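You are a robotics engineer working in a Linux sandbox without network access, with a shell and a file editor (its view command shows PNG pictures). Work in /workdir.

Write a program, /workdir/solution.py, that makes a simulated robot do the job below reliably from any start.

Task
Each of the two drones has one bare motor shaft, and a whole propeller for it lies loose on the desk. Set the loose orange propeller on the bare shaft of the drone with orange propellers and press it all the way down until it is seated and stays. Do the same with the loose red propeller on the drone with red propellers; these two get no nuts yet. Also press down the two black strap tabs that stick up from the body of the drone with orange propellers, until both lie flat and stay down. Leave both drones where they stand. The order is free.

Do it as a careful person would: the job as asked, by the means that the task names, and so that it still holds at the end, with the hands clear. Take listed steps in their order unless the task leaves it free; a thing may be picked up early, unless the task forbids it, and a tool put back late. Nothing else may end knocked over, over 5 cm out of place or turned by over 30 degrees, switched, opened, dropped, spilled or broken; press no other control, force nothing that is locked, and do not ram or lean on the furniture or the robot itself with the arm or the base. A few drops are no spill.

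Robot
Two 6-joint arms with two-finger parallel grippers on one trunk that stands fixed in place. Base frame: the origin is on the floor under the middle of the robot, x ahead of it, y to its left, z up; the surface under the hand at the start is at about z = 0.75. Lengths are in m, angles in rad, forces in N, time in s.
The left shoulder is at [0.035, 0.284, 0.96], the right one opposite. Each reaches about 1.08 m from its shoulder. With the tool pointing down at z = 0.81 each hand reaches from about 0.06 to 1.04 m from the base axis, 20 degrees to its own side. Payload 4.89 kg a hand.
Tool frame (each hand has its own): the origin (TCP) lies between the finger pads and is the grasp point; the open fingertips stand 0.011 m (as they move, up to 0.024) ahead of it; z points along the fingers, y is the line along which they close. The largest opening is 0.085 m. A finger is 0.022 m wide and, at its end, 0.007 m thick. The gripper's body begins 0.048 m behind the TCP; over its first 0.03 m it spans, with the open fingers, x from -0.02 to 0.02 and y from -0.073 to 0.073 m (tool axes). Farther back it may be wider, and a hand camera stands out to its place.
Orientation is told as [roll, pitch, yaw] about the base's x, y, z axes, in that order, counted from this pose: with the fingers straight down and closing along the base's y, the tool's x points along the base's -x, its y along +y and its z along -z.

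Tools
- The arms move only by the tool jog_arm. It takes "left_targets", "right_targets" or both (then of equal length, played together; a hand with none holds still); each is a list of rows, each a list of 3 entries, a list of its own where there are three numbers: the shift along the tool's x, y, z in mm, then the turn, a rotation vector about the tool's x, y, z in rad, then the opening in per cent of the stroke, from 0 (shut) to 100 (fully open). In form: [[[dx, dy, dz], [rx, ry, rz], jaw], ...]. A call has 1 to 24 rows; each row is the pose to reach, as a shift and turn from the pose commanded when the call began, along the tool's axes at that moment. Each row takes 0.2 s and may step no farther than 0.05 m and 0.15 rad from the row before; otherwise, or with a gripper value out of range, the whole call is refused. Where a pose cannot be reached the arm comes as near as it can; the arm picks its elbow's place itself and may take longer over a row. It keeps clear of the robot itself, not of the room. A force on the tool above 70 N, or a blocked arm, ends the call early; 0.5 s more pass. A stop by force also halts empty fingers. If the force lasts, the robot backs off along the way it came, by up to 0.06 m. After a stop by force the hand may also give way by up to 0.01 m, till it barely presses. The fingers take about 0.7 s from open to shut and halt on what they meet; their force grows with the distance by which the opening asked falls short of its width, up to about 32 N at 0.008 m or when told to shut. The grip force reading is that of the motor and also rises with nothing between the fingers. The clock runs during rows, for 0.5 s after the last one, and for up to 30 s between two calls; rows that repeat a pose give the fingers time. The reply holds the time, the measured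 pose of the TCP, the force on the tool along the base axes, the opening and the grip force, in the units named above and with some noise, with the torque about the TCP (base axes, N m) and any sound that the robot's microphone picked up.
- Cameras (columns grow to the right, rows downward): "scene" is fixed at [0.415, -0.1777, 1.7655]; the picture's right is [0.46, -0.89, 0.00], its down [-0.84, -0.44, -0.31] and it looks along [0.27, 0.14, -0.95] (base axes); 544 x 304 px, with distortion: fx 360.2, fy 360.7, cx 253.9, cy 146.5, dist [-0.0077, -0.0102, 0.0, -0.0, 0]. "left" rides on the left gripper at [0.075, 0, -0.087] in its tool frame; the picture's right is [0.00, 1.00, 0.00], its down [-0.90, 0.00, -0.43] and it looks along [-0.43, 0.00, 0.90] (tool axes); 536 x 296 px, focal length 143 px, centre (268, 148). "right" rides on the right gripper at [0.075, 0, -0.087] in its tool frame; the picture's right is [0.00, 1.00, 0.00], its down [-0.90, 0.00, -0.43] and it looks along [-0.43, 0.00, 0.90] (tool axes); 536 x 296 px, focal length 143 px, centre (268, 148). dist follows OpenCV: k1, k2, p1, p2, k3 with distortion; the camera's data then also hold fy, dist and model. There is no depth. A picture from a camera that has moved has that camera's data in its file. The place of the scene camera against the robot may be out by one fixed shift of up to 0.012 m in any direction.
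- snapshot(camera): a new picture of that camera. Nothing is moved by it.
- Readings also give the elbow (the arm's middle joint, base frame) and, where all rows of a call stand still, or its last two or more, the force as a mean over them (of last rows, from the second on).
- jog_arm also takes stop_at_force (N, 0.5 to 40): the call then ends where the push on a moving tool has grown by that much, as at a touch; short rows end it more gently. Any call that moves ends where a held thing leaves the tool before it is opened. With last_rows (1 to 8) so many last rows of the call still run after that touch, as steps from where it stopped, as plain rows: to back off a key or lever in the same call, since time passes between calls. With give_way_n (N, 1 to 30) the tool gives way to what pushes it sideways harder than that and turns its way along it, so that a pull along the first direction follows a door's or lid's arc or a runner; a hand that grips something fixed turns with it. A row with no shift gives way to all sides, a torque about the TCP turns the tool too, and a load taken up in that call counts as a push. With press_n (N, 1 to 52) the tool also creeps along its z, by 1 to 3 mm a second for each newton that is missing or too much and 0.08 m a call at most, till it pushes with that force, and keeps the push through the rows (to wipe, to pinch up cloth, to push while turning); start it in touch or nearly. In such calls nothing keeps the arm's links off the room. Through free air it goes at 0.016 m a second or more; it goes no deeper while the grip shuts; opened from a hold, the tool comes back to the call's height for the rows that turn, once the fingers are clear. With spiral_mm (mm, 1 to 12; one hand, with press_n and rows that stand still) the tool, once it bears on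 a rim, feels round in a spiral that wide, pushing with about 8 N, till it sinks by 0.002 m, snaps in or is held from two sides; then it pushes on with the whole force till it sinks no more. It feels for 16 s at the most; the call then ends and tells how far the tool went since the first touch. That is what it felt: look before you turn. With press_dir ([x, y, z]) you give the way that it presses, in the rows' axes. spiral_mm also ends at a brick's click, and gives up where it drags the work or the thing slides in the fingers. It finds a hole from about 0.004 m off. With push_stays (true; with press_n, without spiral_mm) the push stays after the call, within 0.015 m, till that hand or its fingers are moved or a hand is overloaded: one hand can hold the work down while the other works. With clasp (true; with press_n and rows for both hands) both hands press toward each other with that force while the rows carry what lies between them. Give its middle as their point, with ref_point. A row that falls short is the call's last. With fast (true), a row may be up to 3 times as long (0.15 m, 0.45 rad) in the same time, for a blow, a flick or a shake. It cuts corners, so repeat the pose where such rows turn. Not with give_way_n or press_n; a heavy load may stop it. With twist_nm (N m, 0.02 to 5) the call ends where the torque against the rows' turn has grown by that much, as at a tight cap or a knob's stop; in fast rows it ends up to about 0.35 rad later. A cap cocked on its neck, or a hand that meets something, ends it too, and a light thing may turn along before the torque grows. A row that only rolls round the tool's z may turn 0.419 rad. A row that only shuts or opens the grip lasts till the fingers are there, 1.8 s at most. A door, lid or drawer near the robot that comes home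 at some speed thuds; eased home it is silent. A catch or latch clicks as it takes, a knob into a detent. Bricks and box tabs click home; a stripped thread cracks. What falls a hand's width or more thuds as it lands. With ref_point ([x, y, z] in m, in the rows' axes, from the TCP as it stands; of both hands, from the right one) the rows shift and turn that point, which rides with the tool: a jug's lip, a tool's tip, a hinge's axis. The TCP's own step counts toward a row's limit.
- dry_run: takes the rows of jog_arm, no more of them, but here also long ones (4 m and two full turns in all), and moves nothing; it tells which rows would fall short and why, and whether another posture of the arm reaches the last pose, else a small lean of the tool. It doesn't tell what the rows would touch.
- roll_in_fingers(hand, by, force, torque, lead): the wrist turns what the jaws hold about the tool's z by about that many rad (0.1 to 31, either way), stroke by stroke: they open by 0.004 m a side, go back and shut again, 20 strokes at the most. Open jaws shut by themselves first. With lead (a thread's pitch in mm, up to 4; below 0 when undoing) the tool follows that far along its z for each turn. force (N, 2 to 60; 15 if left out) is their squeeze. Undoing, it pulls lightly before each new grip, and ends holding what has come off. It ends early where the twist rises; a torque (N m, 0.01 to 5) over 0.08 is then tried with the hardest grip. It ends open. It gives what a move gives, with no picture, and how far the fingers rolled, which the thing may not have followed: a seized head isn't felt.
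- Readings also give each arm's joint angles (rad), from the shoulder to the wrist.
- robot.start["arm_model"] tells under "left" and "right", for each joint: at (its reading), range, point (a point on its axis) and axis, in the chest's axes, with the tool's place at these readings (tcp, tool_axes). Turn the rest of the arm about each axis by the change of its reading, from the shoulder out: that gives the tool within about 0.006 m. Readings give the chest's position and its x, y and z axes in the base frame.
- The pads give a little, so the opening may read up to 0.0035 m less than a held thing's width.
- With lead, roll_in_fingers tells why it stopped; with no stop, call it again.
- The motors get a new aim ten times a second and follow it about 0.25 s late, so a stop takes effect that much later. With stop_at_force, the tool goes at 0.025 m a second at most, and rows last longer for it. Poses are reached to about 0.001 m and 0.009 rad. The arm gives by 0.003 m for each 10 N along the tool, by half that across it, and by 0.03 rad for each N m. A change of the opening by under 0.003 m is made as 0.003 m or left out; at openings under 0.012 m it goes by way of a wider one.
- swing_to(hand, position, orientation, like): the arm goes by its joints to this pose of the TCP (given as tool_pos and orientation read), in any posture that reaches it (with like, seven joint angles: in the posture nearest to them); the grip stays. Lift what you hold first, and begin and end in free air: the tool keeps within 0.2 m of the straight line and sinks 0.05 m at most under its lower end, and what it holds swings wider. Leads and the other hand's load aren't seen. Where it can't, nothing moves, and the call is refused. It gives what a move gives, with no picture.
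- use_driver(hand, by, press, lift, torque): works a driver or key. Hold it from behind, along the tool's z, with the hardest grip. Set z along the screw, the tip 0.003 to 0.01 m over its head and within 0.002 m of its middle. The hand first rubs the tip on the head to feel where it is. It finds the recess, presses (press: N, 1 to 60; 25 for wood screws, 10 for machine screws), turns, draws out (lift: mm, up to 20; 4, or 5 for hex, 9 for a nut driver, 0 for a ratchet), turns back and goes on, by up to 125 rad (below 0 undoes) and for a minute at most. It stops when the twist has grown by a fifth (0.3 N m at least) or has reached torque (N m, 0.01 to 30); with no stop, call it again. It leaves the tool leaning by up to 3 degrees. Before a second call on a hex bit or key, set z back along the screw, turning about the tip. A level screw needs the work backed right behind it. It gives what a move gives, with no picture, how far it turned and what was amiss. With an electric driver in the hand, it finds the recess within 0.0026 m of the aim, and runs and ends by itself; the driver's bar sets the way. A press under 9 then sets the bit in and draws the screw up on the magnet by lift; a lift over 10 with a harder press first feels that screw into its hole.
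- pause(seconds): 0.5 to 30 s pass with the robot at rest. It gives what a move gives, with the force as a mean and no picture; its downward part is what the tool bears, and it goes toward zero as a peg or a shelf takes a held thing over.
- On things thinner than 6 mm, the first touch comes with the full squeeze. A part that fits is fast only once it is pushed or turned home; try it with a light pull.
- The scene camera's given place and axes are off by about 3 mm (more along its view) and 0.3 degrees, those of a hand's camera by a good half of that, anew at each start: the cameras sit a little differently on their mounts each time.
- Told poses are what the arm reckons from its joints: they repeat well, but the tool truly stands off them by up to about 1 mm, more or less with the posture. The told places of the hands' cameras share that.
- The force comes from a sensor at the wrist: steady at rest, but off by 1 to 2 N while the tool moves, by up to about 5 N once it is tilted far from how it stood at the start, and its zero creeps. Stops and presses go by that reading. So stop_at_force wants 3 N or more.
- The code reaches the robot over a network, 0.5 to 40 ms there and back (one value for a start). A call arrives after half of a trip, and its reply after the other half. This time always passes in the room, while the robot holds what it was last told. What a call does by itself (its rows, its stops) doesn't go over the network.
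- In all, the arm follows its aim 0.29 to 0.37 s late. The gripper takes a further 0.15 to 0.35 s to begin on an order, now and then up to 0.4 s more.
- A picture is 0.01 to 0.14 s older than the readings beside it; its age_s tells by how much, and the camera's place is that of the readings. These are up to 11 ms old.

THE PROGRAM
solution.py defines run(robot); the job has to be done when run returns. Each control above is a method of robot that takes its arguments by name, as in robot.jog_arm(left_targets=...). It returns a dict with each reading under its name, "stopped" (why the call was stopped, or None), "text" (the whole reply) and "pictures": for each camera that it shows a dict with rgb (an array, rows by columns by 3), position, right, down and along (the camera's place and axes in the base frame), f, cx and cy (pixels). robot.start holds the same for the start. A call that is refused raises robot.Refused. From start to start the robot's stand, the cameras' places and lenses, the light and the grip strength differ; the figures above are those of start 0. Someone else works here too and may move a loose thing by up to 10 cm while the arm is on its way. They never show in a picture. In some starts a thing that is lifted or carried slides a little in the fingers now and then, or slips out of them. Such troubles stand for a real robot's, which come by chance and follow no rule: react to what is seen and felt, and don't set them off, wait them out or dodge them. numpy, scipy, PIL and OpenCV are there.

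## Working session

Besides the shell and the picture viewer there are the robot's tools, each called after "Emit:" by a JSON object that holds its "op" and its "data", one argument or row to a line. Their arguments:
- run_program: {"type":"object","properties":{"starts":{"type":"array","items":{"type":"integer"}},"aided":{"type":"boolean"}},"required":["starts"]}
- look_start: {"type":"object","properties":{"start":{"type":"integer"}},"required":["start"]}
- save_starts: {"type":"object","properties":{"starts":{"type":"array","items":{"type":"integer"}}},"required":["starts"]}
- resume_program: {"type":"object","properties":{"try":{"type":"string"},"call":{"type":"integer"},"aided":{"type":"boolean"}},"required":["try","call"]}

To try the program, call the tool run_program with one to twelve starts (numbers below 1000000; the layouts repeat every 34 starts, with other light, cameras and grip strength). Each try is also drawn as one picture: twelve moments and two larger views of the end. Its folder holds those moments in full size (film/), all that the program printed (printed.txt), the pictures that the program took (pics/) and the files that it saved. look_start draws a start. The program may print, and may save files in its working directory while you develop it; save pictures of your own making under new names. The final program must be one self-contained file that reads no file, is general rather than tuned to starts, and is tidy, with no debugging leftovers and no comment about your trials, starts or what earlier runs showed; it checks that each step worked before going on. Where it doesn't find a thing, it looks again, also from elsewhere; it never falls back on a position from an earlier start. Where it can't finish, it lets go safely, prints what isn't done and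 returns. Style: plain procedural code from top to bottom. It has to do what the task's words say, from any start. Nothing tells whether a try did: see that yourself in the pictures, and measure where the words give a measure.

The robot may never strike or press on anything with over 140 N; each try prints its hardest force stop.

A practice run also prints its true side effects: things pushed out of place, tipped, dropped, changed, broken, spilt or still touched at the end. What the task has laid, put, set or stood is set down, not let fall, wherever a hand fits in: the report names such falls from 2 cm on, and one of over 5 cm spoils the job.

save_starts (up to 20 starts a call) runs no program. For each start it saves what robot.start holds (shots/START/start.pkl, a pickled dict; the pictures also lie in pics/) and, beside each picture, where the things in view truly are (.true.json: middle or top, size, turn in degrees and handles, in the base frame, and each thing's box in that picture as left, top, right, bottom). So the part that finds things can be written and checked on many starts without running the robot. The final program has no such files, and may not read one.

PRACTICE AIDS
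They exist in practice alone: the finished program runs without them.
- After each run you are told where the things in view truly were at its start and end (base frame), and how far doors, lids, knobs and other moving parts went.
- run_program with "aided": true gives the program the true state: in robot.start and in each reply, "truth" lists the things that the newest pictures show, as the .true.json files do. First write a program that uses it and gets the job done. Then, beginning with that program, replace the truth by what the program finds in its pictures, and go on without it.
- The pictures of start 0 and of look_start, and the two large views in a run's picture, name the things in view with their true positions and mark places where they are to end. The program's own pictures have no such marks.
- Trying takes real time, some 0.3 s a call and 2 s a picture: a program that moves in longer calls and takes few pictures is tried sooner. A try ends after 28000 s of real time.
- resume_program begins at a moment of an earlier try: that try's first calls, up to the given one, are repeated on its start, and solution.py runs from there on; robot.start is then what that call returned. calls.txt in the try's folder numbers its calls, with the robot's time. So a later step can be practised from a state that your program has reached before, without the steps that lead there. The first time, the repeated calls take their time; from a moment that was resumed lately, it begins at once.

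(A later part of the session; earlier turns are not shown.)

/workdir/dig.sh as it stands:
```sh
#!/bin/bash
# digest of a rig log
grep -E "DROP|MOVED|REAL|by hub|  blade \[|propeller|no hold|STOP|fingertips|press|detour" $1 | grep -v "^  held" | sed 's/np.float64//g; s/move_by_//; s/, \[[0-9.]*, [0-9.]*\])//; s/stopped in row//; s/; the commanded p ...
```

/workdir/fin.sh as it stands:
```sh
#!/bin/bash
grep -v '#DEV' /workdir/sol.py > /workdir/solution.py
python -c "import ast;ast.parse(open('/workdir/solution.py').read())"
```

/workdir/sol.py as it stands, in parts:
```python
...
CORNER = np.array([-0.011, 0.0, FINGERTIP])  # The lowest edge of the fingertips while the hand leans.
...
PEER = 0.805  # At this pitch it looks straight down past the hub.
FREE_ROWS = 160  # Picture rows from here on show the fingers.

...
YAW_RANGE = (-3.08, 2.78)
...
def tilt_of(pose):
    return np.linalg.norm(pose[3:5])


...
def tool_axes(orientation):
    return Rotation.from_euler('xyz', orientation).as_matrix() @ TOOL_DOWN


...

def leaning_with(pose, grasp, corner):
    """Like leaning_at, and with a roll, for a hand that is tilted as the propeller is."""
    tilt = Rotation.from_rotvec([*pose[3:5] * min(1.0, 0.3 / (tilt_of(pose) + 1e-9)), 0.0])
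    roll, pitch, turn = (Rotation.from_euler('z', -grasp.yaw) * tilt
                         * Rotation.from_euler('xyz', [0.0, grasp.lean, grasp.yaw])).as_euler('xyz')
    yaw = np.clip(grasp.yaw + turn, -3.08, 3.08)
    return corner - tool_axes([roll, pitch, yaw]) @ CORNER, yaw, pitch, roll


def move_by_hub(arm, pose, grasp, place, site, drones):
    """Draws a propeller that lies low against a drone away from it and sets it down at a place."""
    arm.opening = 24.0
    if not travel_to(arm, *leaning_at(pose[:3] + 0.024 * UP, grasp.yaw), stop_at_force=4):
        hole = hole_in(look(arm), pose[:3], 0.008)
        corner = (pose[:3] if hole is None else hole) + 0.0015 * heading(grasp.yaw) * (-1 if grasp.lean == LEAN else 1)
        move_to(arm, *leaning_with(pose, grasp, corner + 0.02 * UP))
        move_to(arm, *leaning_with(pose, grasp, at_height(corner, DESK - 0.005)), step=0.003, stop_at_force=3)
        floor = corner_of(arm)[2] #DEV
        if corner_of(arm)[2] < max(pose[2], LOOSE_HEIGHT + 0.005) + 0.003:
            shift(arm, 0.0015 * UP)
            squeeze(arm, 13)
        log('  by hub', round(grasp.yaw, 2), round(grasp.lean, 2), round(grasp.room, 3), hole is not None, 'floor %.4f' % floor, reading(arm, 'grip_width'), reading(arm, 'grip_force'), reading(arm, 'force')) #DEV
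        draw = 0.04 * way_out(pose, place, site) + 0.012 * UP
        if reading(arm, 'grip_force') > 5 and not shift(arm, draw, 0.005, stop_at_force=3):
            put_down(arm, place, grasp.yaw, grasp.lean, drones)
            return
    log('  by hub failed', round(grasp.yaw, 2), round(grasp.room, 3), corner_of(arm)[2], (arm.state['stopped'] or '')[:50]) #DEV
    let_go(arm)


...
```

Emit:
{"op": "run_program", "data": {
  "starts": [5,6,7,8],
  "aided": true
}}

```text
start 5: the program ran to its end; ended at 902 s after 627 calls; force stops 0; side effects: none; picture: runs/086_start5/film.png
truly, at the start (base frame, m): amber drone nose port motor middle [0.695, -0.155, 0.776], turned to -0.0 degrees (shut 0.0, open 360.0); red drone nose starboard motor middle [0.715, 0.259, 0.776], turned to 0.0 degrees (shut 0.0, open 360.0); amber drone nose strap tab middle [0.789, -0.025, 0.808], turned to 70.0 degrees (shut 0.0, open 70.0); amber drone tail strap tab middle [0.814, -0.151, 0.817], turned to 70.0 degrees (shut 0.0, open 70.0); amber tail port propeller middle [0.818, -0.171, 0.788], turned -90.0 degrees; amber nose port propeller middle [0.7, -0.346, 0.757], turned -90.0 degrees; amber drone nose battery strap middle [0.781, -0.08, 0.797], slid to -0.0 (shut -0.003, open 0.003); amber drone tail port motor middle [0.827, -0.178, 0.776], turned to -0.0 degrees (shut 0.0, open 360.0); amber drone tail battery strap middle [0.823, -0.096, 0.797], slid to -0.0 (shut -0.003, open 0.003); amber-propeller drone middle [0.775, -0.076, 0.777], turned -99.0 degrees; amber drone power socket middle [0.871, -0.099, 0.805], turned to 32.0 degrees (shut -15.0, open 45.0); red drone nose strap tab middle [0.777, 0.197, 0.796], turned to -0.0 degrees (shut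 0.0, open 70.0); amber drone power wires middle [0.86, -0.091, 0.787], turned to -0.0 degrees (shut -10.0, open 10.0); padded pouch middle [0.87, -0.327, 0.77]; red drone nose battery strap middle [0.772, 0.172, 0.79], slid to -0.0 (shut -0.003, open 0.003); red nose starboard propeller middle [0.713, 0.421, 0.754], turned -90.0 degrees
truly, at the end (base frame, m): amber drone nose port motor middle [0.695, -0.157, 0.774], turned to 3.6 degrees (shut 0.0, open 360.0); red drone nose starboard motor middle [0.72, 0.261, 0.776], turned to 5.7 degrees (shut 0.0, open 360.0); amber drone nose strap tab middle [0.786, -0.024, 0.809], turned to 70.0 degrees (shut 0.0, open 70.0); amber drone tail strap tab middle [0.813, -0.149, 0.819], turned to 70.0 degrees (shut 0.0, open 70.0); drone video goggles middle [0.743, -0.542, 0.801], turned -20.0 degrees; red nose starboard propeller middle [0.718, 0.25, 0.786], turned -58.0 degrees; tied strap bundle middle [0.831, 0.297, 0.77], turned -88.0 degrees; amber nose port propeller middle [0.691, -0.172, 0.786], turned -103.0 degrees; red drone nose strap tab middle [0.778, 0.197, 0.796], turned to -0.0 degrees (shut 0.0, open 70.0); padded pouch middle [0.87, -0.327, 0.77]; red drone nose battery strap middle [0.773, 0.172, 0.79], slid to -0.0 (shut -0.003, open 0.003); yellow battery plug middle [0.899, 0.474, 0.754], turned -180.0 degrees; red tail starboard propeller middle [0.847, 0.246, 0.786], turned -88.0 degrees; yellow battery black lead middle [0.893, 0.548, 0.758]; yellow battery red lead middle [0.901, 0.549, 0.762]; red-propeller drone middle [0.767, 0.159, 0.777], turned -102.0 degrees
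truly, parts that move: amber drone nose port motor turns from 0 (shut) to 360 (open) degrees: -0 at the start, -0.1 to 5.5 on the way, 3.6 at the end; red drone nose starboard motor turns from 0 (shut) to 360 (open) degrees: 0 at the start, 0 to 10.9 on the way, 5.7 at the end; amber drone nose strap tab turns from 0 (shut) to 70 (open) degrees: 70 at the start, 70 to 70 on the way, 70 at the end; amber drone tail strap tab turns from 0 (shut) to 70 (open) degrees: 70 at the start, 70 to 70 on the way, 70 at the end; amber drone nose battery strap slides from -3 (shut) to 3 (open) mm: -0 at the start, -0 to -0 on the way, -0 at the end; amber drone tail port motor turns from 0 (shut) to 360 (open) degrees: -0 at the start, -0 to -0 on the way, -0 at the end; amber drone tail battery strap slides from -3 (shut) to 3 (open) mm: -0 at the start, -0 to -0 on the way, -0 at the end; amber drone power socket turns from -15 (shut) to 45 (open) degrees: 32 at the start, 32 to 32 on the way, 32 at the end
orange True 0
red True 0

start 6: the program ran to its end; ended at 792 s after 511 calls; force stops 0; side effects: none; picture: runs/086_start6/film.png
truly, at the start (base frame, m): amber drone nose port motor middle [0.745, -0.205, 0.776], turned to -0.0 degrees (shut 0.0, open 360.0); red drone nose starboard motor middle [0.765, 0.209, 0.776], turned to 0.0 degrees (shut 0.0, open 360.0); amber drone nose strap tab middle [0.839, -0.075, 0.808], turned to 70.0 degrees (shut 0.0, open 70.0); amber drone tail strap tab middle [0.864, -0.201, 0.817], turned to 70.0 degrees (shut 0.0, open 70.0); amber nose port propeller middle [0.75, -0.396, 0.757], turned -90.0 degrees; drone video goggles middle [0.793, -0.592, 0.801], turned -20.0 degrees; red nose port propeller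 middle [0.74, 0.019, 0.786], turned -89.0 degrees; red drone nose port motor middle [0.736, 0.031, 0.775], turned to 0.3 degrees (shut 0.0, open 360.0); padded pouch middle [0.92, -0.377, 0.77]; amber tail port propeller middle [0.868, -0.221, 0.788], turned -90.0 degrees; red drone nose strap tab middle [0.827, 0.147, 0.796], turned to -0.0 degrees (shut 0.0, open 70.0); red drone nose battery strap middle [0.822, 0.122, 0.79], slid to -0.0 (shut -0.003, open 0.003); amber nose starboard propeller middle [0.777, -0.012, 0.788], turned -90.0 degrees; amber drone tail port motor middle [0.877, -0.228, 0.776], turned to -0.0 degrees (shut 0.0, open 360.0); red-propeller drone middle [0.817, 0.109, 0.777], turned -99.0 degrees; amber drone nose starboard motor middle [0.773, -0.024, 0.776], turned to -0.1 degrees (shut 0.0, open 360.0)
truly, at the end (base frame, m): amber drone nose port motor middle [0.748, -0.207, 0.776], turned to -0.0 degrees (shut 0.0, open 360.0); red drone nose starboard motor middle [0.768, 0.21, 0.776], turned to 4.4 degrees (shut 0.0, open 360.0); amber drone nose strap tab middle [0.837, -0.073, 0.808], turned to 70.0 degrees (shut 0.0, open 70.0); amber drone tail strap tab middle [0.868, -0.198, 0.817], turned to 70.0 degrees (shut 0.0, open 70.0); drone video goggles middle [0.793, -0.592, 0.801], turned -20.0 degrees; amber nose port propeller middle [0.737, -0.197, 0.788], turned 139.0 degrees; red nose starboard propeller middle [0.769, 0.198, 0.786], turned -50.0 degrees; padded pouch middle [0.92, -0.377, 0.77]; amber tail port propeller middle [0.872, -0.218, 0.788], turned -87.0 degrees; tied strap bundle middle [0.881, 0.247, 0.77], turned -88.0 degrees
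truly, parts that move: amber drone nose port motor turns from 0 (shut) to 360 (open) degrees: -0 at the start, -2.1 to 2.6 on the way, -0 at the end; red drone nose starboard motor turns from 0 (shut) to 360 (open) degrees: 0 at the start, -0.5 to 4.5 on the way, 4.4 at the end; amber drone nose strap tab turns from 0 (shut) to 70 (open) degrees: 70 at the start, 70 to 70 on the way, 70 at the end; amber drone tail strap tab turns from 0 (shut) to 70 (open) degrees: 70 at the start, 70 to 70 on the way, 70 at the end; red drone nose port motor turns from 0 (shut) to 360 (open) degrees: 0.3 at the start, 0.3 to 1.2 on the way, 1.2 at the end; red drone nose strap tab turns from 0 (shut) to 70 (open) degrees: -0 at the start, -0 to -0 on the way, -0 at the end; red drone nose battery strap slides from -3 (shut) to 3 (open) mm: -0 at the start, -0 to -0 on the way, -0 at the end; amber drone tail port motor turns from 0 (shut) to 360 (open) degrees: -0 at the start, -0 to -0 on the way, -0 at the end
orange True 0
red True 0

start 7: the program ran to its end; ended at 1158 s after 833 calls; force stops 0; side effects: none; picture: runs/086_start7/film.png
truly, at the start (base frame, m): amber drone nose port motor middle [0.695, -0.205, 0.776], turned to -0.0 degrees (shut 0.0, open 360.0); red drone nose starboard motor middle [0.715, 0.209, 0.776], turned to 0.0 degrees (shut 0.0, open 360.0); amber drone nose strap tab middle [0.789, -0.075, 0.808], turned to 70.0 degrees (shut 0.0, open 70.0); amber drone tail strap tab middle [0.814, -0.201, 0.817], turned to 70.0 degrees (shut 0.0, open 70.0); amber nose port propeller middle [0.7, -0.396, 0.757], turned -90.0 degrees; red nose port propeller middle [0.69, 0.019, 0.786], turned -89.0 degrees; red drone nose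 port motor middle [0.686, 0.031, 0.775], turned to 0.3 degrees (shut 0.0, open 360.0); amber tail port propeller middle [0.818, -0.221, 0.788], turned -90.0 degrees; amber drone nose battery strap middle [0.781, -0.13, 0.797], slid to -0.0 (shut -0.003, open 0.003); amber drone tail port motor middle [0.827, -0.228, 0.776], turned to -0.0 degrees (shut 0.0, open 360.0); red drone nose strap tab middle [0.777, 0.147, 0.796], turned to -0.0 degrees (shut 0.0, open 70.0); red drone nose battery strap middle [0.772, 0.122, 0.79], slid to -0.0 (shut -0.003, open 0.003); amber drone tail battery strap middle [0.823, -0.146, 0.797], slid to -0.0 (shut -0.003, open 0.003); amber-propeller drone middle [0.775, -0.126, 0.777], turned -99.0 degrees; red-propeller drone middle [0.767, 0.109, 0.777], turned -99.0 degrees; amber nose starboard propeller middle [0.727, -0.012, 0.788], turned -90.0 degrees
truly, at the end (base frame, m): amber drone nose port motor middle [0.696, -0.207, 0.776], turned to 9.0 degrees (shut 0.0, open 360.0); red drone nose starboard motor middle [0.74, 0.216, 0.772], turned to 11.5 degrees (shut 0.0, open 360.0); amber drone nose strap tab middle [0.788, -0.074, 0.808], turned to 70.0 degrees (shut 0.0, open 70.0); amber drone tail strap tab middle [0.816, -0.2, 0.817], turned to 70.0 degrees (shut 0.0, open 70.0); drone video goggles middle [0.743, -0.592, 0.801], turned -20.0 degrees; amber nose port propeller middle [0.693, -0.222, 0.788], turned -102.0 degrees; red nose starboard propeller middle [0.739, 0.205, 0.783], turned -57.0 degrees; padded pouch middle [0.87, -0.378, 0.77]; amber tail port propeller middle [0.82, -0.22, 0.788], turned -89.0 degrees; tied strap bundle middle [0.831, 0.247, 0.77], turned -88.0 degrees; yellow battery black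 lead middle [0.893, 0.498, 0.758]; yellow battery red lead middle [0.901, 0.499, 0.762]; yellow battery plug middle [0.899, 0.424, 0.754], turned -180.0 degrees; yellow battery middle [0.895, 0.6, 0.768], turned -90.0 degrees; red drone nose strap tab middle [0.791, 0.146, 0.796], turned to -0.0 degrees (shut 0.0, open 70.0); amber drone nose battery strap middle [0.78, -0.13, 0.797], slid to 0.0 (shut -0.003, open 0.003)
truly, parts that move: amber drone nose port motor turns from 0 (shut) to 360 (open) degrees: -0 at the start, -0 to 32.8 on the way, 9 at the end; red drone nose starboard motor turns from 0 (shut) to 360 (open) degrees: 0 at the start, -0.2 to 11.5 on the way, 11.5 at the end; amber drone nose strap tab turns from 0 (shut) to 70 (open) degrees: 70 at the start, 70 to 70 on the way, 70 at the end; amber drone tail strap tab turns from 0 (shut) to 70 (open) degrees: 70 at the start, 70 to 70 on the way, 70 at the end; red drone nose port motor turns from 0 (shut) to 360 (open) degrees: 0.3 at the start, 0.3 to 6.9 on the way, 6.9 at the end; amber drone nose battery strap slides from -3 (shut) to 3 (open) mm: -0 at the start, -0 to -0 on the way, 0 at the end; amber drone tail port motor turns from 0 (shut) to 360 (open) degrees: -0 at the start, -0 to -0 on the way, 0 at the end; red drone nose strap tab turns from 0 (shut) to 70 (open) degrees: -0 at the start, -0 to -0 on the way, -0 at the end
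orange True 0
red True 0

start 8: the program ran to its end; ended at 926 s after 639 calls; force stops 0; side effects: none; picture: runs/086_start8/film.png
truly, at the start (base frame, m): amber drone nose port motor middle [0.745, -0.255, 0.776], turned to -0.0 degrees (shut 0.0, open 360.0); red drone nose starboard motor middle [0.765, 0.159, 0.776], turned to 0.0 degrees (shut 0.0, open 360.0); amber drone nose strap tab middle [0.839, -0.125, 0.808], turned to 70.0 degrees (shut 0.0, open 70.0); amber drone tail strap tab middle [0.864, -0.251, 0.817], turned to 70.0 degrees (shut 0.0, open 70.0); red nose port propeller middle [0.74, -0.031, 0.786], turned -89.0 degrees; amber nose port propeller middle [0.75, -0.446, 0.757], turned -90.0 degrees; red drone nose port motor middle [0.736, -0.019, 0.775], turned to 0.3 degrees (shut 0.0, open 360.0); red drone nose strap tab middle [0.827, 0.097, 0.796], turned to -0.0 degrees (shut 0.0, open 70.0); red drone nose battery strap middle [0.822, 0.072, 0.79], slid to -0.0 (shut -0.003, open 0.003); amber drone nose battery strap middle [0.831, -0.18, 0.797], slid to -0.0 (shut -0.003, open 0.003); red-propeller drone middle [0.817, 0.059, 0.777], turned -99.0 degrees; amber-propeller drone middle [0.825, -0.176, 0.777], turned -99.0 degrees; amber nose starboard propeller middle [0.777, -0.062, 0.788], turned -90.0 degrees; amber tail port propeller middle [0.868, -0.271, 0.788], turned -90.0 degrees; amber drone nose starboard motor middle [0.773, -0.074, 0.776], turned to -0.1 degrees (shut 0.0, open 360.0); amber drone tail battery strap middle [0.873, -0.196, 0.797], slid to -0.0 (shut -0.003, open 0.003)
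truly, at the end (base frame, m): amber drone nose port motor middle [0.75, -0.259, 0.776], turned to 26.3 degrees (shut 0.0, open 360.0); red drone nose starboard motor middle [0.772, 0.161, 0.776], turned to 6.5 degrees (shut 0.0, open 360.0); amber drone nose strap tab middle [0.837, -0.123, 0.808], turned to 70.0 degrees (shut 0.0, open 70.0); amber drone tail strap tab middle [0.869, -0.248, 0.817], turned to 70.0 degrees (shut 0.0, open 70.0); amber nose port propeller middle [0.747, -0.274, 0.788], turned -100.0 degrees; drone video goggles middle [0.793, -0.642, 0.801], turned -20.0 degrees; propeller nut middle [0.884, -0.274, 0.795], turned -87.0 degrees; red nose starboard propeller middle [0.772, 0.15, 0.786], turned -55.0 degrees; amber tail port propeller middle [0.874, -0.268, 0.788], turned -87.0 degrees; padded pouch middle [0.92, -0.427, 0.77]; amber drone tail port motor middle [0.884, -0.274, 0.776], turned to -0.0 degrees (shut 0.0, open 360.0); amber drone nose battery strap middle [0.832, -0.179, 0.797], slid to -0.0 (shut -0.003, open 0.003); amber-propeller drone middle [0.826, -0.175, 0.777], turned -96.0 degrees
truly, parts that move: amber drone nose port motor turns from 0 (shut) to 360 (open) degrees: -0 at the start, -0.8 to 32.9 on the way, 26.3 at the end; red drone nose starboard motor turns from 0 (shut) to 360 (open) degrees: 0 at the start, -0.2 to 6.5 on the way, 6.5 at the end; amber drone nose strap tab turns from 0 (shut) to 70 (open) degrees: 70 at the start, 70 to 70 on the way, 70 at the end; amber drone tail strap tab turns from 0 (shut) to 70 (open) degrees: 70 at the start, 70 to 70 on the way, 70 at the end; red drone nose port motor turns from 0 (shut) to 360 (open) degrees: 0.3 at the start, 0.3 to 3.4 on the way, 3.4 at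 the end; red drone nose strap tab turns from 0 (shut) to 70 (open) degrees: -0 at the start, -0 to -0 on the way, -0 at the end; red drone nose battery strap slides from -3 (shut) to 3 (open) mm: -0 at the start, -0 to -0 on the way, -0 at the end; amber drone nose battery strap slides from -3 (shut) to 3 (open) mm: -0 at the start, -0 to -0 on the way, -0 at the end
orange True 0
red True 0
```

```bash
cd /workdir; ./dig.sh runs/086_start7/log.txt | grep -v "STOP (\[.*\])\? *$" | cut -c1-125 | awk '/DROP/||/MOVED/||/by hub/||/blade \[/||/propeller/' | tail -75
```

```text
  propeller orange [ 0.701 -0.384  0.756  0.     0.     0.49 ]
DROP (0.006, 0.005) orange ([0.677, -0.2, 0.785], -95.0, 29
  propeller orange [ 0.68  -0.188  0.783 -0.443 -0.154  0.486]
  blade [ [ 0.64  -0.166  0.767] 0.042
  blade [ taken 0.78 0.7805 0.0156 [ 1.  -1.   2.5] 19.0
  propeller orange [ 0.699 -0.388  0.756  0.     0.     0.4  ]
DROP (-0.004, -0.004) orange ([0.698, -0.385, 0.757], -102.0, 0
  propeller orange [ 0.703 -0.37   0.756  0.     0.     0.298]
DROP (-0.008, 0.003) orange ([0.674, -0.212, 0.785], -96.0, 25
  propeller orange [ 0.676 -0.198  0.788 -0.214 -0.336  0.446]
  blade [ [ 0.671 -0.245  0.797] 0.016
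  blade [ taken 0.8051 0.8052 0.0148 [-0.7 -0.3  0.2] 16.9
  propeller orange [ 0.705 -0.383  0.756  0.     0.     0.356]
DROP (0.0, 0.002) orange ([0.685, -0.197, 0.786], -96.0, 31
  propeller orange [ 0.687 -0.186  0.785 -0.56  -0.078  0.417]
  blade [ [ 0.649 -0.163  0.768] 0.033
  blade [ taken 0.7798 0.7803 0.0161 [-0.6 -0.4  2.4] 20.5
  propeller orange [ 0.703 -0.389  0.756  0.     0.     0.456]
  DRONE MOVED [-0.002  0.     0.076]
  propeller orange [ 0.698 -0.211  0.808 -0.614  0.019  0.578]
  blade [ [ 0.701 -0.25   0.835] 0.019
  blade [ taken 0.8429 0.8429 0.0104 [-0.5 -0.3 -0.2] 0.2
  propeller orange [ 0.7   -0.211  0.805 -0.472  0.427  0.456]
  blade [ [ 0.661 -0.183  0.809] 0.024
  blade [ taken 0.8167 0.8167 0.0151 [-0.6 -0.4 -0.1] 18.2
  propeller orange [ 0.699 -0.393  0.756  0.     0.     0.35 ]
  propeller red [0.723 0.38  0.756 0.    0.    0.807]
DROP (0.0, 0.002) red ([0.682, 0.172, 0.759], -60.0, 12
  propeller red [ 0.685  0.185  0.76   0.279 -0.127 -0.716]
  by hub -2.55 0.89 0.015 True floor 0.7579 0.012 2.2 [-0.1 -1.2  1.1]
  by hub failed -2.55 0.015 0.7601271126874406 
  propeller red [ 0.686  0.183  0.763  0.224  0.062 -0.68 ]
  by hub 2.72 0.68 0.012 True floor 0.7600 0.0135 19.0 [ 0.1 -0.8  0.1]
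  propeller red [0.724 0.382 0.756 0.    0.    1.396]
DROP (0.016, -0.002) red ([0.688, 0.165, 0.759], -45.0, 0
  propeller red [ 0.688  0.178  0.765 -0.031  0.027 -0.476]
  by hub -2.31 0.89 0.007 True floor 0.7560 0.0127 16.5 [-0.6 -1.2  0.1]
  propeller red [0.728 0.385 0.756 0.    0.    1.592]
DROP (-0.01, -0.0) red ([0.68, 0.2, 0.759], -72.0, 0
  propeller red [ 0.684  0.212  0.767 -0.129 -0.128  1.117]
  by hub -2.81 0.89 0.008 True floor 0.7561 0.0112 0.2 [-0.1 -1.1  1.7]
  by hub failed -2.81 0.008 0.757362670124417 
  propeller red [ 0.685  0.211  0.767 -0.087 -0.138 -0.961]
  by hub -1.75 0.68 0.003 True floor 0.7671 0.0112 0.1 [-0.5 -0.7  0.4]
  by hub failed -1.75 0.003 0.7684764376829413 
  propeller red [ 0.687  0.212  0.764  0.044 -0.04  -0.944]
  blade [ [0.706 0.256 0.767] 0.009
  blade [ taken 0.7775 0.7779 0.0112 [0.9 0.  1.3] 2.1
  propeller red [ 0.688  0.211  0.76  -0.1    0.016 -0.96 ]
  by hub 1.39 0.89 -0.003 True floor 0.7696 0.02 0.0 [0.1 1.7 2.2]
  by hub failed 1.39 -0.003 0.7695776664172083  6 (left hand): the force on the too
  propeller red [ 0.687  0.212  0.763  0.005 -0.054 -0.948]
  by hub -2.78 0.89 0.009 True floor 0.7560 0.0125 3.3 [ 0.  -1.5  0.7]
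  by hub failed -2.78 0.009 0.757245227552691 
  propeller red [ 0.688  0.209  0.763  0.055 -0.003 -0.952]
  blade [ [0.641 0.205 0.762] 0.061
  blade [ taken 0.7796 0.7801 0.0099 [ 0.1 -0.2  1.3] 0.1
  propeller red [ 0.685  0.214  0.765 -0.018 -0.056 -0.85 ]
  by hub -1.64 0.68 0.002 True floor 0.7688 0.0203 0.1 [-1.1 -0.2  1.9]
  by hub failed -1.64 0.002 0.7687808632249173  8 (left hand): the force on the too
  propeller red [ 0.685  0.214  0.765 -0.026 -0.111 -0.847]
  by hub 1.51 0.89 0.002 True floor 0.7556 0.0127 16.7 [ 0.2  1.1 -0.6]
  propeller red [0.723 0.378 0.756 0.    0.    1.257]
DROP (0.015, 0.005) red ([0.714, 0.173, 0.77], -70.0, 33
  propeller red [ 0.719  0.186  0.777  0.424 -0.319 -0.95 ]
  blade [ [0.674 0.185 0.76 ] 0.026
  blade [ taken 0.7796 0.7801 0.0127 [0.2 0.6 2.3] 16.7
     blade:805 z 0.791 w 0.0127  ([0.735, 0.175, 0.779], -72.0, 24 MOVED 17
  DRONE MOVED [ 0.011  0.001 -0.038]
  propeller red [0.729 0.384 0.756 0.    0.    1.117]
  DRONE MOVED [-0.001 -0.    -0.046]
```

```bash
cd /workdir && for s in 5 6 8; do echo == $s; ./dig.sh runs/086_start$s/log.txt | awk '/DROP/||/MOVED/||/by hub/||/blade \[ taken/' | cut -c1-110; done
```

```text
== 5
DROP (0.002, 0.006) orange ([0.673, -0.152, 0.768], -90.0, 16
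  by hub 2.34 0.89 0.0 True floor 0.7607 0.0132 18.2 [ 0.7 -0.4  1. ]
DROP (0.005, 0.001) orange ([0.681, -0.148, 0.785], -100.0, 30
  blade [ taken 0.7793 0.7799 0.016 [-0.8 -0.1  2.7] 17.2
DROP (-0.012, 0.004) orange ([0.668, -0.154, 0.759], -85.0, 0
  by hub 2.42 0.89 0.005 True floor 0.7556 0.0132 17.8 [1.  0.2 1.4]
DROP (0.001, 0.002) orange ([0.684, -0.147, 0.786], -99.0, 31
  blade [ taken 0.779 0.7797 0.016 [-0.1  0.   2.9] 17.3
DROP (0.016, 0.006) red ([0.701, 0.217, 0.768], -52.0, 27
     hub:763 z 0.787 w 0.0205 STOP ([0.704, 0.216, 0.768], -53.0, 26 MOVED 2
  by hub -2.51 0.89 -0.002 True floor 0.7678 0.0127 18.9 [-1.5 -0.7  4.1]
DROP (-0.012, -0.001) red ([0.677, 0.242, 0.759], -59.0, 0
  by hub -2.57 0.89 0.011 True floor 0.7553 0.0132 17.4 [-1.7 -0.8  1.1]
DROP (-0.003, -0.0) red ([0.688, 0.237, 0.76], -60.0, 17
  by hub -2.6 0.89 0.006 True floor 0.7580 0.0127 18.3 [-1.6 -0.6  1.5]
DROP (0.014, -0.003) red ([0.689, 0.21, 0.759], -51.0, 0
  by hub 2.78 0.68 0.012 True floor 0.7551 0.0127 18.8 [-0.8 -0.7 -0.7]
== 6
DROP (0.005, -0.004) orange ([0.736, -0.195, 0.786], -99.0, 30
  blade [ taken 0.779 0.7796 0.0152 [0.8 0.  3.3] 17.0
DROP (0.015, -0.0) orange ([0.749, -0.37, 0.757], -106.0, 0
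DROP (0.0, -0.001) orange ([0.724, -0.171, 0.764], 117.0, 8
  blade [ taken 0.7846 0.7846 0.014 [0.4 0.2 0.5] 18.2
DROP (0.013, 0.004) orange ([0.715, -0.162, 0.761], 143.0, 12
  by hub 2.2 0.89 0.006 True floor 0.7619 0.0128 18.9 [ 0.9 -3.4  3.9]
DROP (0.001, -0.002) red ([0.733, 0.178, 0.759], -60.0, 15
  by hub -2.57 0.89 0.01 True floor 0.7574 0.0132 17.5 [0.  0.7 4.1]
DROP (-0.005, 0.002) red ([0.735, 0.173, 0.759], -59.0, 13
  by hub -2.55 0.89 0.01 True floor 0.7568 0.0136 17.9 [0.2 1.  3.8]
DROP (0.001, -0.001) red ([0.736, 0.179, 0.759], -60.0, 16
  by hub -2.59 0.89 0.008 True floor 0.7573 0.0132 17.9 [-0.1  0.8  4. ]
DROP (-0.002, -0.002) red ([0.743, 0.18, 0.763], -50.0, 11
  by hub -2.42 0.89 0.003 True floor 0.7588 0.0132 17.4 [-0.3  0.1  4.5]
== 8
DROP (0.005, 0.005) orange ([0.722, -0.248, 0.768], -93.0, 15
  by hub 2.28 0.89 0.005 True floor 0.7562 0.0133 18.0 [-0.1  0.8 -1.3]
DROP (0.014, -0.003) orange ([0.724, -0.231, 0.765], -106.0, 10
  by hub 2.08 0.89 0.008 True floor 0.7570 0.0133 18.7 [-0.1  0.9 -0.7]
DROP (0.007, 0.001) orange ([0.731, -0.245, 0.784], -100.0, 28
  blade [ taken 0.7787 0.7792 0.0156 [0.3 0.3 2.3] 17.6
DROP (0.011, 0.005) orange ([0.729, -0.232, 0.778], -97.0, 27
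     hub:763 z 0.782 w 0.0208 STOP ([0.728, -0.237, 0.766], -97.0, 11 MOVED 2
  by hub 2.22 0.89 0.009 True floor 0.7624 0.0109 0.0 [ 0.   0.8 -1.6]
  by hub failed 2.22 0.009 0.7646510896237471 
  by hub 3.08 0.68 0.007 True floor 0.7621 0.0135 18.3 [ 0.1  1.1 -1.7]
DROP (0.004, 0.002) red ([0.737, 0.126, 0.759], -52.0, 0
  by hub -2.44 0.89 0.007 True floor 0.7553 0.0133 16.8 [-0.2 -1.1  1.5]
DROP (0.013, -0.002) red ([0.738, 0.109, 0.759], -45.0, 0
  by hub 2.78 0.68 0.01 True floor 0.7551 0.0133 18.1 [ 0.7 -1.   0.1]
DROP (0.005, 0.002) red ([0.74, 0.124, 0.759], -51.0, 14
  by hub -2.44 0.89 0.005 True floor 0.7549 0.0133 18.5 [-1.2 -1.5  1.6]
DROP (-0.002, 0.001) red ([0.74, 0.138, 0.76], -64.0, 17
  by hub -2.69 0.89 0.003 True floor 0.7551 0.0133 18.5 [ 0.2 -1.6  2.4]
```

```bash
cd /workdir && python - <<'P'
s=open('sol.py').read()
old=s[s.index('def leaning_with('):s.index('def move_by_hub(')]
new='''def leaning_with(pose, grasp, corner):
    """Like leaning_at, but with a roll as well, for a hand that follows the propeller's tilt."""
    tilt = Rotation.from_rotvec(np.r_[pose[3:5], 0.0] * MOST_TILT / max(tilt_of(pose), MOST_TILT))
    ahead = Rotation.from_euler('z', grasp.yaw)
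    roll, pitch, turn = (ahead.inv() * tilt * ahead * Rotation.from_euler('y', grasp.lean)).as_euler('xyz')
    yaw = np.clip(grasp.yaw + turn, YAW_RANGE[0], -YAW_RANGE[0])
    return corner - tool_axes([roll, pitch, yaw]) @ CORNER, yaw, pitch, roll


'''
s=s.replace(old,new)
s=s.replace("FREE_ROWS = 160","MOST_TILT = 0.3  # The hand follows a propeller's tilt up to this angle.\nFREE_ROWS = 160")
open('sol.py','w').write(s)
P
python - <<'P'
import sys; sys.path.insert(0,'/workdir')
import numpy as np, sol, sol_v8c
from types import SimpleNamespace as NS
rng=np.random.default_rng(0); worst=0
for _ in range(200):
    pose=np.r_[0.7,0.2,0.76,rng.uniform(-.4,.4,2),0.]; g=NS(yaw=rng.uniform(-3.08,3.08),lean=0.89)
    a=sol.leaning_with(pose,g,pose[:3]); b=sol_v8c.leaning_with(pose,g,pose[:3])
    worst=max(worst,np.abs(np.r_[a[0],a[1:]]-np.r_[b[0],b[1:]]).max())
print(worst)
P
./fin.sh; awk 'length>120' solution.py; python -m pyflakes solution.py 2>&1 | head; wc -l solution.py; grep -n -i "log(\|DROPS\|truth\|open(\|start " solution.py | grep -v "np.log\|is_open"; python - <<'P'
import ast,re
src=open('/workdir/solution.py').read(); t=ast.parse(src)
names=[n.name for n in t.body if isinstance(n,ast.FunctionDef)]+[x.id for n in t.body if isinstance(n,ast.Assign) for x in n.targets]
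print([n for n in names if len(re.findall(r'\b'+n+r'\b',src))<2])
P
cp solution.py final_v8.py
```

```text
1.7543584363011178e-09
python3.13: No module named pyflakes
873 solution.py
345:        start = np.r_[here, reading(arm, 'orientation')]
348:        poses = [start + change * min(row / count, 1) for row in range(1, min(count + 1, 24) + 1)]
773:        start = reading(arm, 'tool_pos')
779:            drawn = start + 0.012 * UP + 0.02 * (pose[2] < MOUNTED_HEIGHT - 0.003) * way_out(pose, place, site)
780:            above = start + (place[:3] - pose[:3]) * [1, 1, 0] + (SHAFT_TIP + 0.01 - DESK) * UP
['run']
```

Emit:
{"op": "run_program", "data": {
  "starts": [61,62,63,64,65,66,67,68,69,70,71,72],
  "aided": false
}}

```text
start 61: the program ran to its end; ended at 294 s after 196 calls; force stops 0; side effects: none; picture: runs/087_start61/film.png
truly, at the start (base frame, m): amber drone nose port motor middle [0.745, -0.205, 0.776], turned to -0.0 degrees (shut 0.0, open 360.0); red drone nose starboard motor middle [0.765, 0.209, 0.776], turned to 0.0 degrees (shut 0.0, open 360.0); amber drone nose strap tab middle [0.839, -0.075, 0.808], turned to 70.0 degrees (shut 0.0, open 70.0); amber drone tail strap tab middle [0.864, -0.201, 0.817], turned to 70.0 degrees (shut 0.0, open 70.0); red drone nose strap tab middle [0.827, 0.147, 0.796], turned to -0.0 degrees (shut 0.0, open 70.0); red drone nose battery strap middle [0.822, 0.122, 0.79], slid to -0.0 (shut -0.003, open 0.003); red nose port propeller middle [0.74, 0.019, 0.786], turned -89.0 degrees; red-propeller drone middle [0.817, 0.109, 0.777], turned -99.0 degrees; red drone nose port motor middle [0.736, 0.031, 0.775], turned to 0.3 degrees (shut 0.0, open 360.0); red drone tail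 battery strap middle [0.861, 0.09, 0.792], slid to -0.0 (shut -0.003, open 0.003); red drone tail strap tab middle [0.857, 0.065, 0.797], turned to -0.0 degrees (shut 0.0, open 70.0); red tail starboard propeller middle [0.894, 0.199, 0.786], turned -90.0 degrees; amber nose starboard propeller middle [0.777, -0.012, 0.788], turned -90.0 degrees; red drone tail starboard motor middle [0.897, 0.187, 0.776], turned to -0.3 degrees (shut 0.0, open 360.0); tied strap bundle middle [0.881, 0.246, 0.77], turned -88.0 degrees; red drone power socket middle [0.915, 0.099, 0.807], turned to 8.0 degrees (shut -15.0, open 45.0)
truly, at the end (base frame, m): amber drone nose port motor middle [0.746, -0.207, 0.774], turned to 11.7 degrees (shut 0.0, open 360.0); red drone nose starboard motor middle [0.767, 0.21, 0.776], turned to -1.5 degrees (shut 0.0, open 360.0); amber drone nose strap tab middle [0.832, -0.106, 0.811], turned to -0.0 degrees (shut 0.0, open 70.0); amber drone tail strap tab middle [0.869, -0.167, 0.812], turned to -0.0 degrees (shut 0.0, open 70.0); drone video goggles middle [0.793, -0.592, 0.801], turned -20.0 degrees; amber nose port propeller middle [0.742, -0.222, 0.786], turned -99.0 degrees; red nose starboard propeller middle [0.767, 0.198, 0.786], turned -54.0 degrees; padded pouch middle [0.92, -0.377, 0.77]; propeller nut middle [0.878, -0.226, 0.798], turned -89.0 degrees; amber tail port propeller middle [0.869, -0.219, 0.79], turned -89.0 degrees; tied strap bundle middle [0.881, 0.247, 0.77], turned -88.0 degrees
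truly, parts that move: amber drone nose port motor turns from 0 (shut) to 360 (open) degrees: -0 at the start, -2.2 to 13.5 on the way, 11.7 at the end; red drone nose starboard motor turns from 0 (shut) to 360 (open) degrees: 0 at the start, -4.1 to 0 on the way, -1.5 at the end; amber drone nose strap tab turns from 0 (shut) to 70 (open) degrees: 70 at the start, -0 to 70 on the way, -0 at the end; amber drone tail strap tab turns from 0 (shut) to 70 (open) degrees: 70 at the start, -0 to 70 on the way, -0 at the end; red drone nose strap tab turns from 0 (shut) to 70 (open) degrees: -0 at the start, -0 to -0 on the way, -0 at the end; red drone nose battery strap slides from -3 (shut) to 3 (open) mm: -0 at the start, -0 to -0 on the way, -0 at the end; red drone nose port motor turns from 0 (shut) to 360 (open) degrees: 0.3 at the start, 0.3 to 0.3 on the way, 0.3 at the end; red drone tail battery strap slides from -3 (shut) to 3 (open) mm: -0 at the start, -0 to -0 on the way, -0 at the end
Both propellers are seated and both tabs lie flat.

start 62: the program ran to its end; ended at 164 s after 98 calls; force stops 0; side effects: none; picture: runs/087_start62/film.png
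truly, at the start (base frame, m): amber drone nose port motor middle [0.695, -0.205, 0.776], turned to -0.0 degrees (shut 0.0, open 360.0); red drone nose starboard motor middle [0.715, 0.209, 0.776], turned to 0.0 degrees (shut 0.0, open 360.0); amber drone nose strap tab middle [0.789, -0.075, 0.808], turned to 70.0 degrees (shut 0.0, open 70.0); amber drone tail strap tab middle [0.814, -0.201, 0.817], turned to 70.0 degrees (shut 0.0, open 70.0); red drone nose strap tab middle [0.777, 0.147, 0.796], turned to -0.0 degrees (shut 0.0, open 70.0); red drone nose battery strap middle [0.772, 0.122, 0.79], slid to -0.0 (shut -0.003, open 0.003); red nose starboard propeller middle [0.713, 0.371, 0.754], turned -90.0 degrees; red-propeller drone middle [0.767, 0.109, 0.777], turned -99.0 degrees; red nose port propeller middle [0.69, 0.019, 0.786], turned -89.0 degrees; red tail starboard propeller middle [0.844, 0.199, 0.786], turned -90.0 degrees; tied strap bundle middle [0.831, 0.247, 0.77], turned -88.0 degrees; red drone nose port motor middle [0.686, 0.031, 0.775], turned to 0.3 degrees (shut 0.0, open 360.0); red drone tail battery strap middle [0.811, 0.09, 0.792], slid to -0.0 (shut -0.003, open 0.003); red drone tail starboard motor middle [0.847, 0.187, 0.776], turned to -0.3 degrees (shut 0.0, open 360.0); red drone tail strap tab middle [0.807, 0.065, 0.797], turned to -0.0 degrees (shut 0.0, open 70.0); amber nose port propeller middle [0.7, -0.396, 0.757], turned -90.0 degrees
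truly, at the end (base frame, m): amber drone nose port motor middle [0.696, -0.206, 0.774], turned to -3.0 degrees (shut 0.0, open 360.0); red drone nose starboard motor middle [0.717, 0.21, 0.776], turned to 0.2 degrees (shut 0.0, open 360.0); amber drone nose strap tab middle [0.782, -0.106, 0.811], turned to -0.0 degrees (shut 0.0, open 70.0); amber drone tail strap tab middle [0.819, -0.166, 0.812], turned to -0.0 degrees (shut 0.0, open 70.0); drone video goggles middle [0.743, -0.592, 0.801], turned -20.0 degrees; amber nose port propeller middle [0.693, -0.222, 0.786], turned -101.0 degrees; red nose starboard propeller middle [0.715, 0.198, 0.786], turned -58.0 degrees; padded pouch middle [0.87, -0.377, 0.77]; propeller nut middle [0.829, -0.226, 0.798], turned -88.0 degrees; amber tail port propeller middle [0.82, -0.219, 0.79], turned -88.0 degrees; tied strap bundle middle [0.831, 0.247, 0.77], turned -88.0 degrees; yellow battery black lead middle [0.893, 0.499, 0.758]; amber drone tail port motor middle [0.83, -0.226, 0.778], turned to -0.0 degrees (shut 0.0, open 360.0); yellow battery red lead middle [0.901, 0.499, 0.762]; yellow battery plug middle [0.899, 0.424, 0.754], turned -180.0 degrees; red drone nose strap tab middle [0.777, 0.147, 0.796], turned to -0.0 degrees (shut 0.0, open 70.0)
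truly, parts that move: amber drone nose port motor turns from 0 (shut) to 360 (open) degrees: -0 at the start, -3 to -0 on the way, -3 at the end; red drone nose starboard motor turns from 0 (shut) to 360 (open) degrees: 0 at the start, -0.1 to 0.2 on the way, 0.2 at the end; amber drone nose strap tab turns from 0 (shut) to 70 (open) degrees: 70 at the start, -0 to 70 on the way, -0 at the end; amber drone tail strap tab turns from 0 (shut) to 70 (open) degrees: 70 at the start, -0 to 70 on the way, -0 at the end; red drone nose strap tab turns from 0 (shut) to 70 (open) degrees: -0 at the start, -0 to -0 on the way, -0 at the end; red drone nose battery strap slides from -3 (shut) to 3 (open) mm: -0 at the start, -0 to -0 on the way, -0 at the end; red drone nose port motor turns from 0 (shut) to 360 (open) degrees: 0.3 at the start, 0.3 to 0.3 on the way, 0.3 at the end; red drone tail battery strap slides from -3 (shut) to 3 (open) mm: -0 at the start, -0 to -0 on the way, -0 at the end
Both propellers are seated and both tabs lie flat.

start 63: the program ran to its end; ended at 183 s after 112 calls; force stops 0; side effects: none; picture: runs/087_start63/film.png
truly, at the start (base frame, m): amber drone nose port motor middle [0.745, -0.205, 0.776], turned to -0.0 degrees (shut 0.0, open 360.0); red drone nose starboard motor middle [0.765, 0.209, 0.776], turned to 0.0 degrees (shut 0.0, open 360.0); amber drone nose strap tab middle [0.839, -0.075, 0.808], turned to 70.0 degrees (shut 0.0, open 70.0); amber drone tail strap tab middle [0.864, -0.201, 0.817], turned to 70.0 degrees (shut 0.0, open 70.0); red nose port propeller middle [0.74, 0.019, 0.786], turned -89.0 degrees; red drone nose port motor middle [0.736, 0.031, 0.775], turned to 0.3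 degrees (shut 0.0, open 360.0); amber nose port propeller middle [0.75, -0.396, 0.757], turned -90.0 degrees; amber nose starboard propeller middle [0.777, -0.012, 0.788], turned -90.0 degrees; red drone nose battery strap middle [0.822, 0.122, 0.79], slid to -0.0 (shut -0.003, open 0.003); red drone nose strap tab middle [0.827, 0.147, 0.796], turned to -0.0 degrees (shut 0.0, open 70.0); red-propeller drone middle [0.817, 0.109, 0.777], turned -99.0 degrees; amber drone nose starboard motor middle [0.773, -0.024, 0.776], turned to -0.1 degrees (shut 0.0, open 360.0); drone video goggles middle [0.793, -0.592, 0.801], turned -20.0 degrees; red drone tail strap tab middle [0.857, 0.065, 0.797], turned to -0.0 degrees (shut 0.0, open 70.0); red drone tail battery strap middle [0.861, 0.09, 0.792], slid to -0.0 (shut -0.003, open 0.003); amber tail port propeller middle [0.868, -0.221, 0.788], turned -90.0 degrees
truly, at the end (base frame, m): amber drone nose port motor middle [0.746, -0.206, 0.774], turned to 4.6 degrees (shut 0.0, open 360.0); red drone nose starboard motor middle [0.767, 0.21, 0.776], turned to -2.0 degrees (shut 0.0, open 360.0); amber drone nose strap tab middle [0.833, -0.106, 0.811], turned to -0.0 degrees (shut 0.0, open 70.0); amber drone tail strap tab middle [0.869, -0.167, 0.812], turned to -0.0 degrees (shut 0.0, open 70.0); drone video goggles middle [0.793, -0.592, 0.801], turned -20.0 degrees; amber nose port propeller middle [0.742, -0.221, 0.786], turned -101.0 degrees; red nose starboard propeller middle [0.767, 0.199, 0.786], turned -53.0 degrees; padded pouch middle [0.92, -0.377, 0.77]; propeller nut middle [0.878, -0.226, 0.798], turned -89.0 degrees; amber tail port propeller middle [0.869, -0.219, 0.79], turned -89.0 degrees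; tied strap bundle middle [0.881, 0.247, 0.77], turned -88.0 degrees; amber drone tail port motor middle [0.879, -0.226, 0.778], turned to -0.0 degrees (shut 0.0, open 360.0)
truly, parts that move: amber drone nose port motor turns from 0 (shut) to 360 (open) degrees: -0 at the start, -0 to 14.3 on the way, 4.6 at the end; red drone nose starboard motor turns from 0 (shut) to 360 (open) degrees: 0 at the start, -3.5 to 0 on the way, -2 at the end; amber drone nose strap tab turns from 0 (shut) to 70 (open) degrees: 70 at the start, -0 to 70 on the way, -0 at the end; amber drone tail strap tab turns from 0 (shut) to 70 (open) degrees: 70 at the start, -0 to 70 on the way, -0 at the end; red drone nose port motor turns from 0 (shut) to 360 (open) degrees: 0.3 at the start, 0.3 to 0.3 on the way, 0.3 at the end; red drone nose battery strap slides from -3 (shut) to 3 (open) mm: -0 at the start, -0 to -0 on the way, -0 at the end; red drone nose strap tab turns from 0 (shut) to 70 (open) degrees: -0 at the start, -0 to -0 on the way, -0 at the end; amber drone nose starboard motor turns from 0 (shut) to 360 (open) degrees: -0.1 at the start, -1.1 to -0.1 on the way, -1 at the end
Both propellers are seated and both tabs lie flat.

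start 64: the program ran to its end; ended at 154 s after 89 calls; force stops 0; side effects: none; picture: runs/087_start64/film.png
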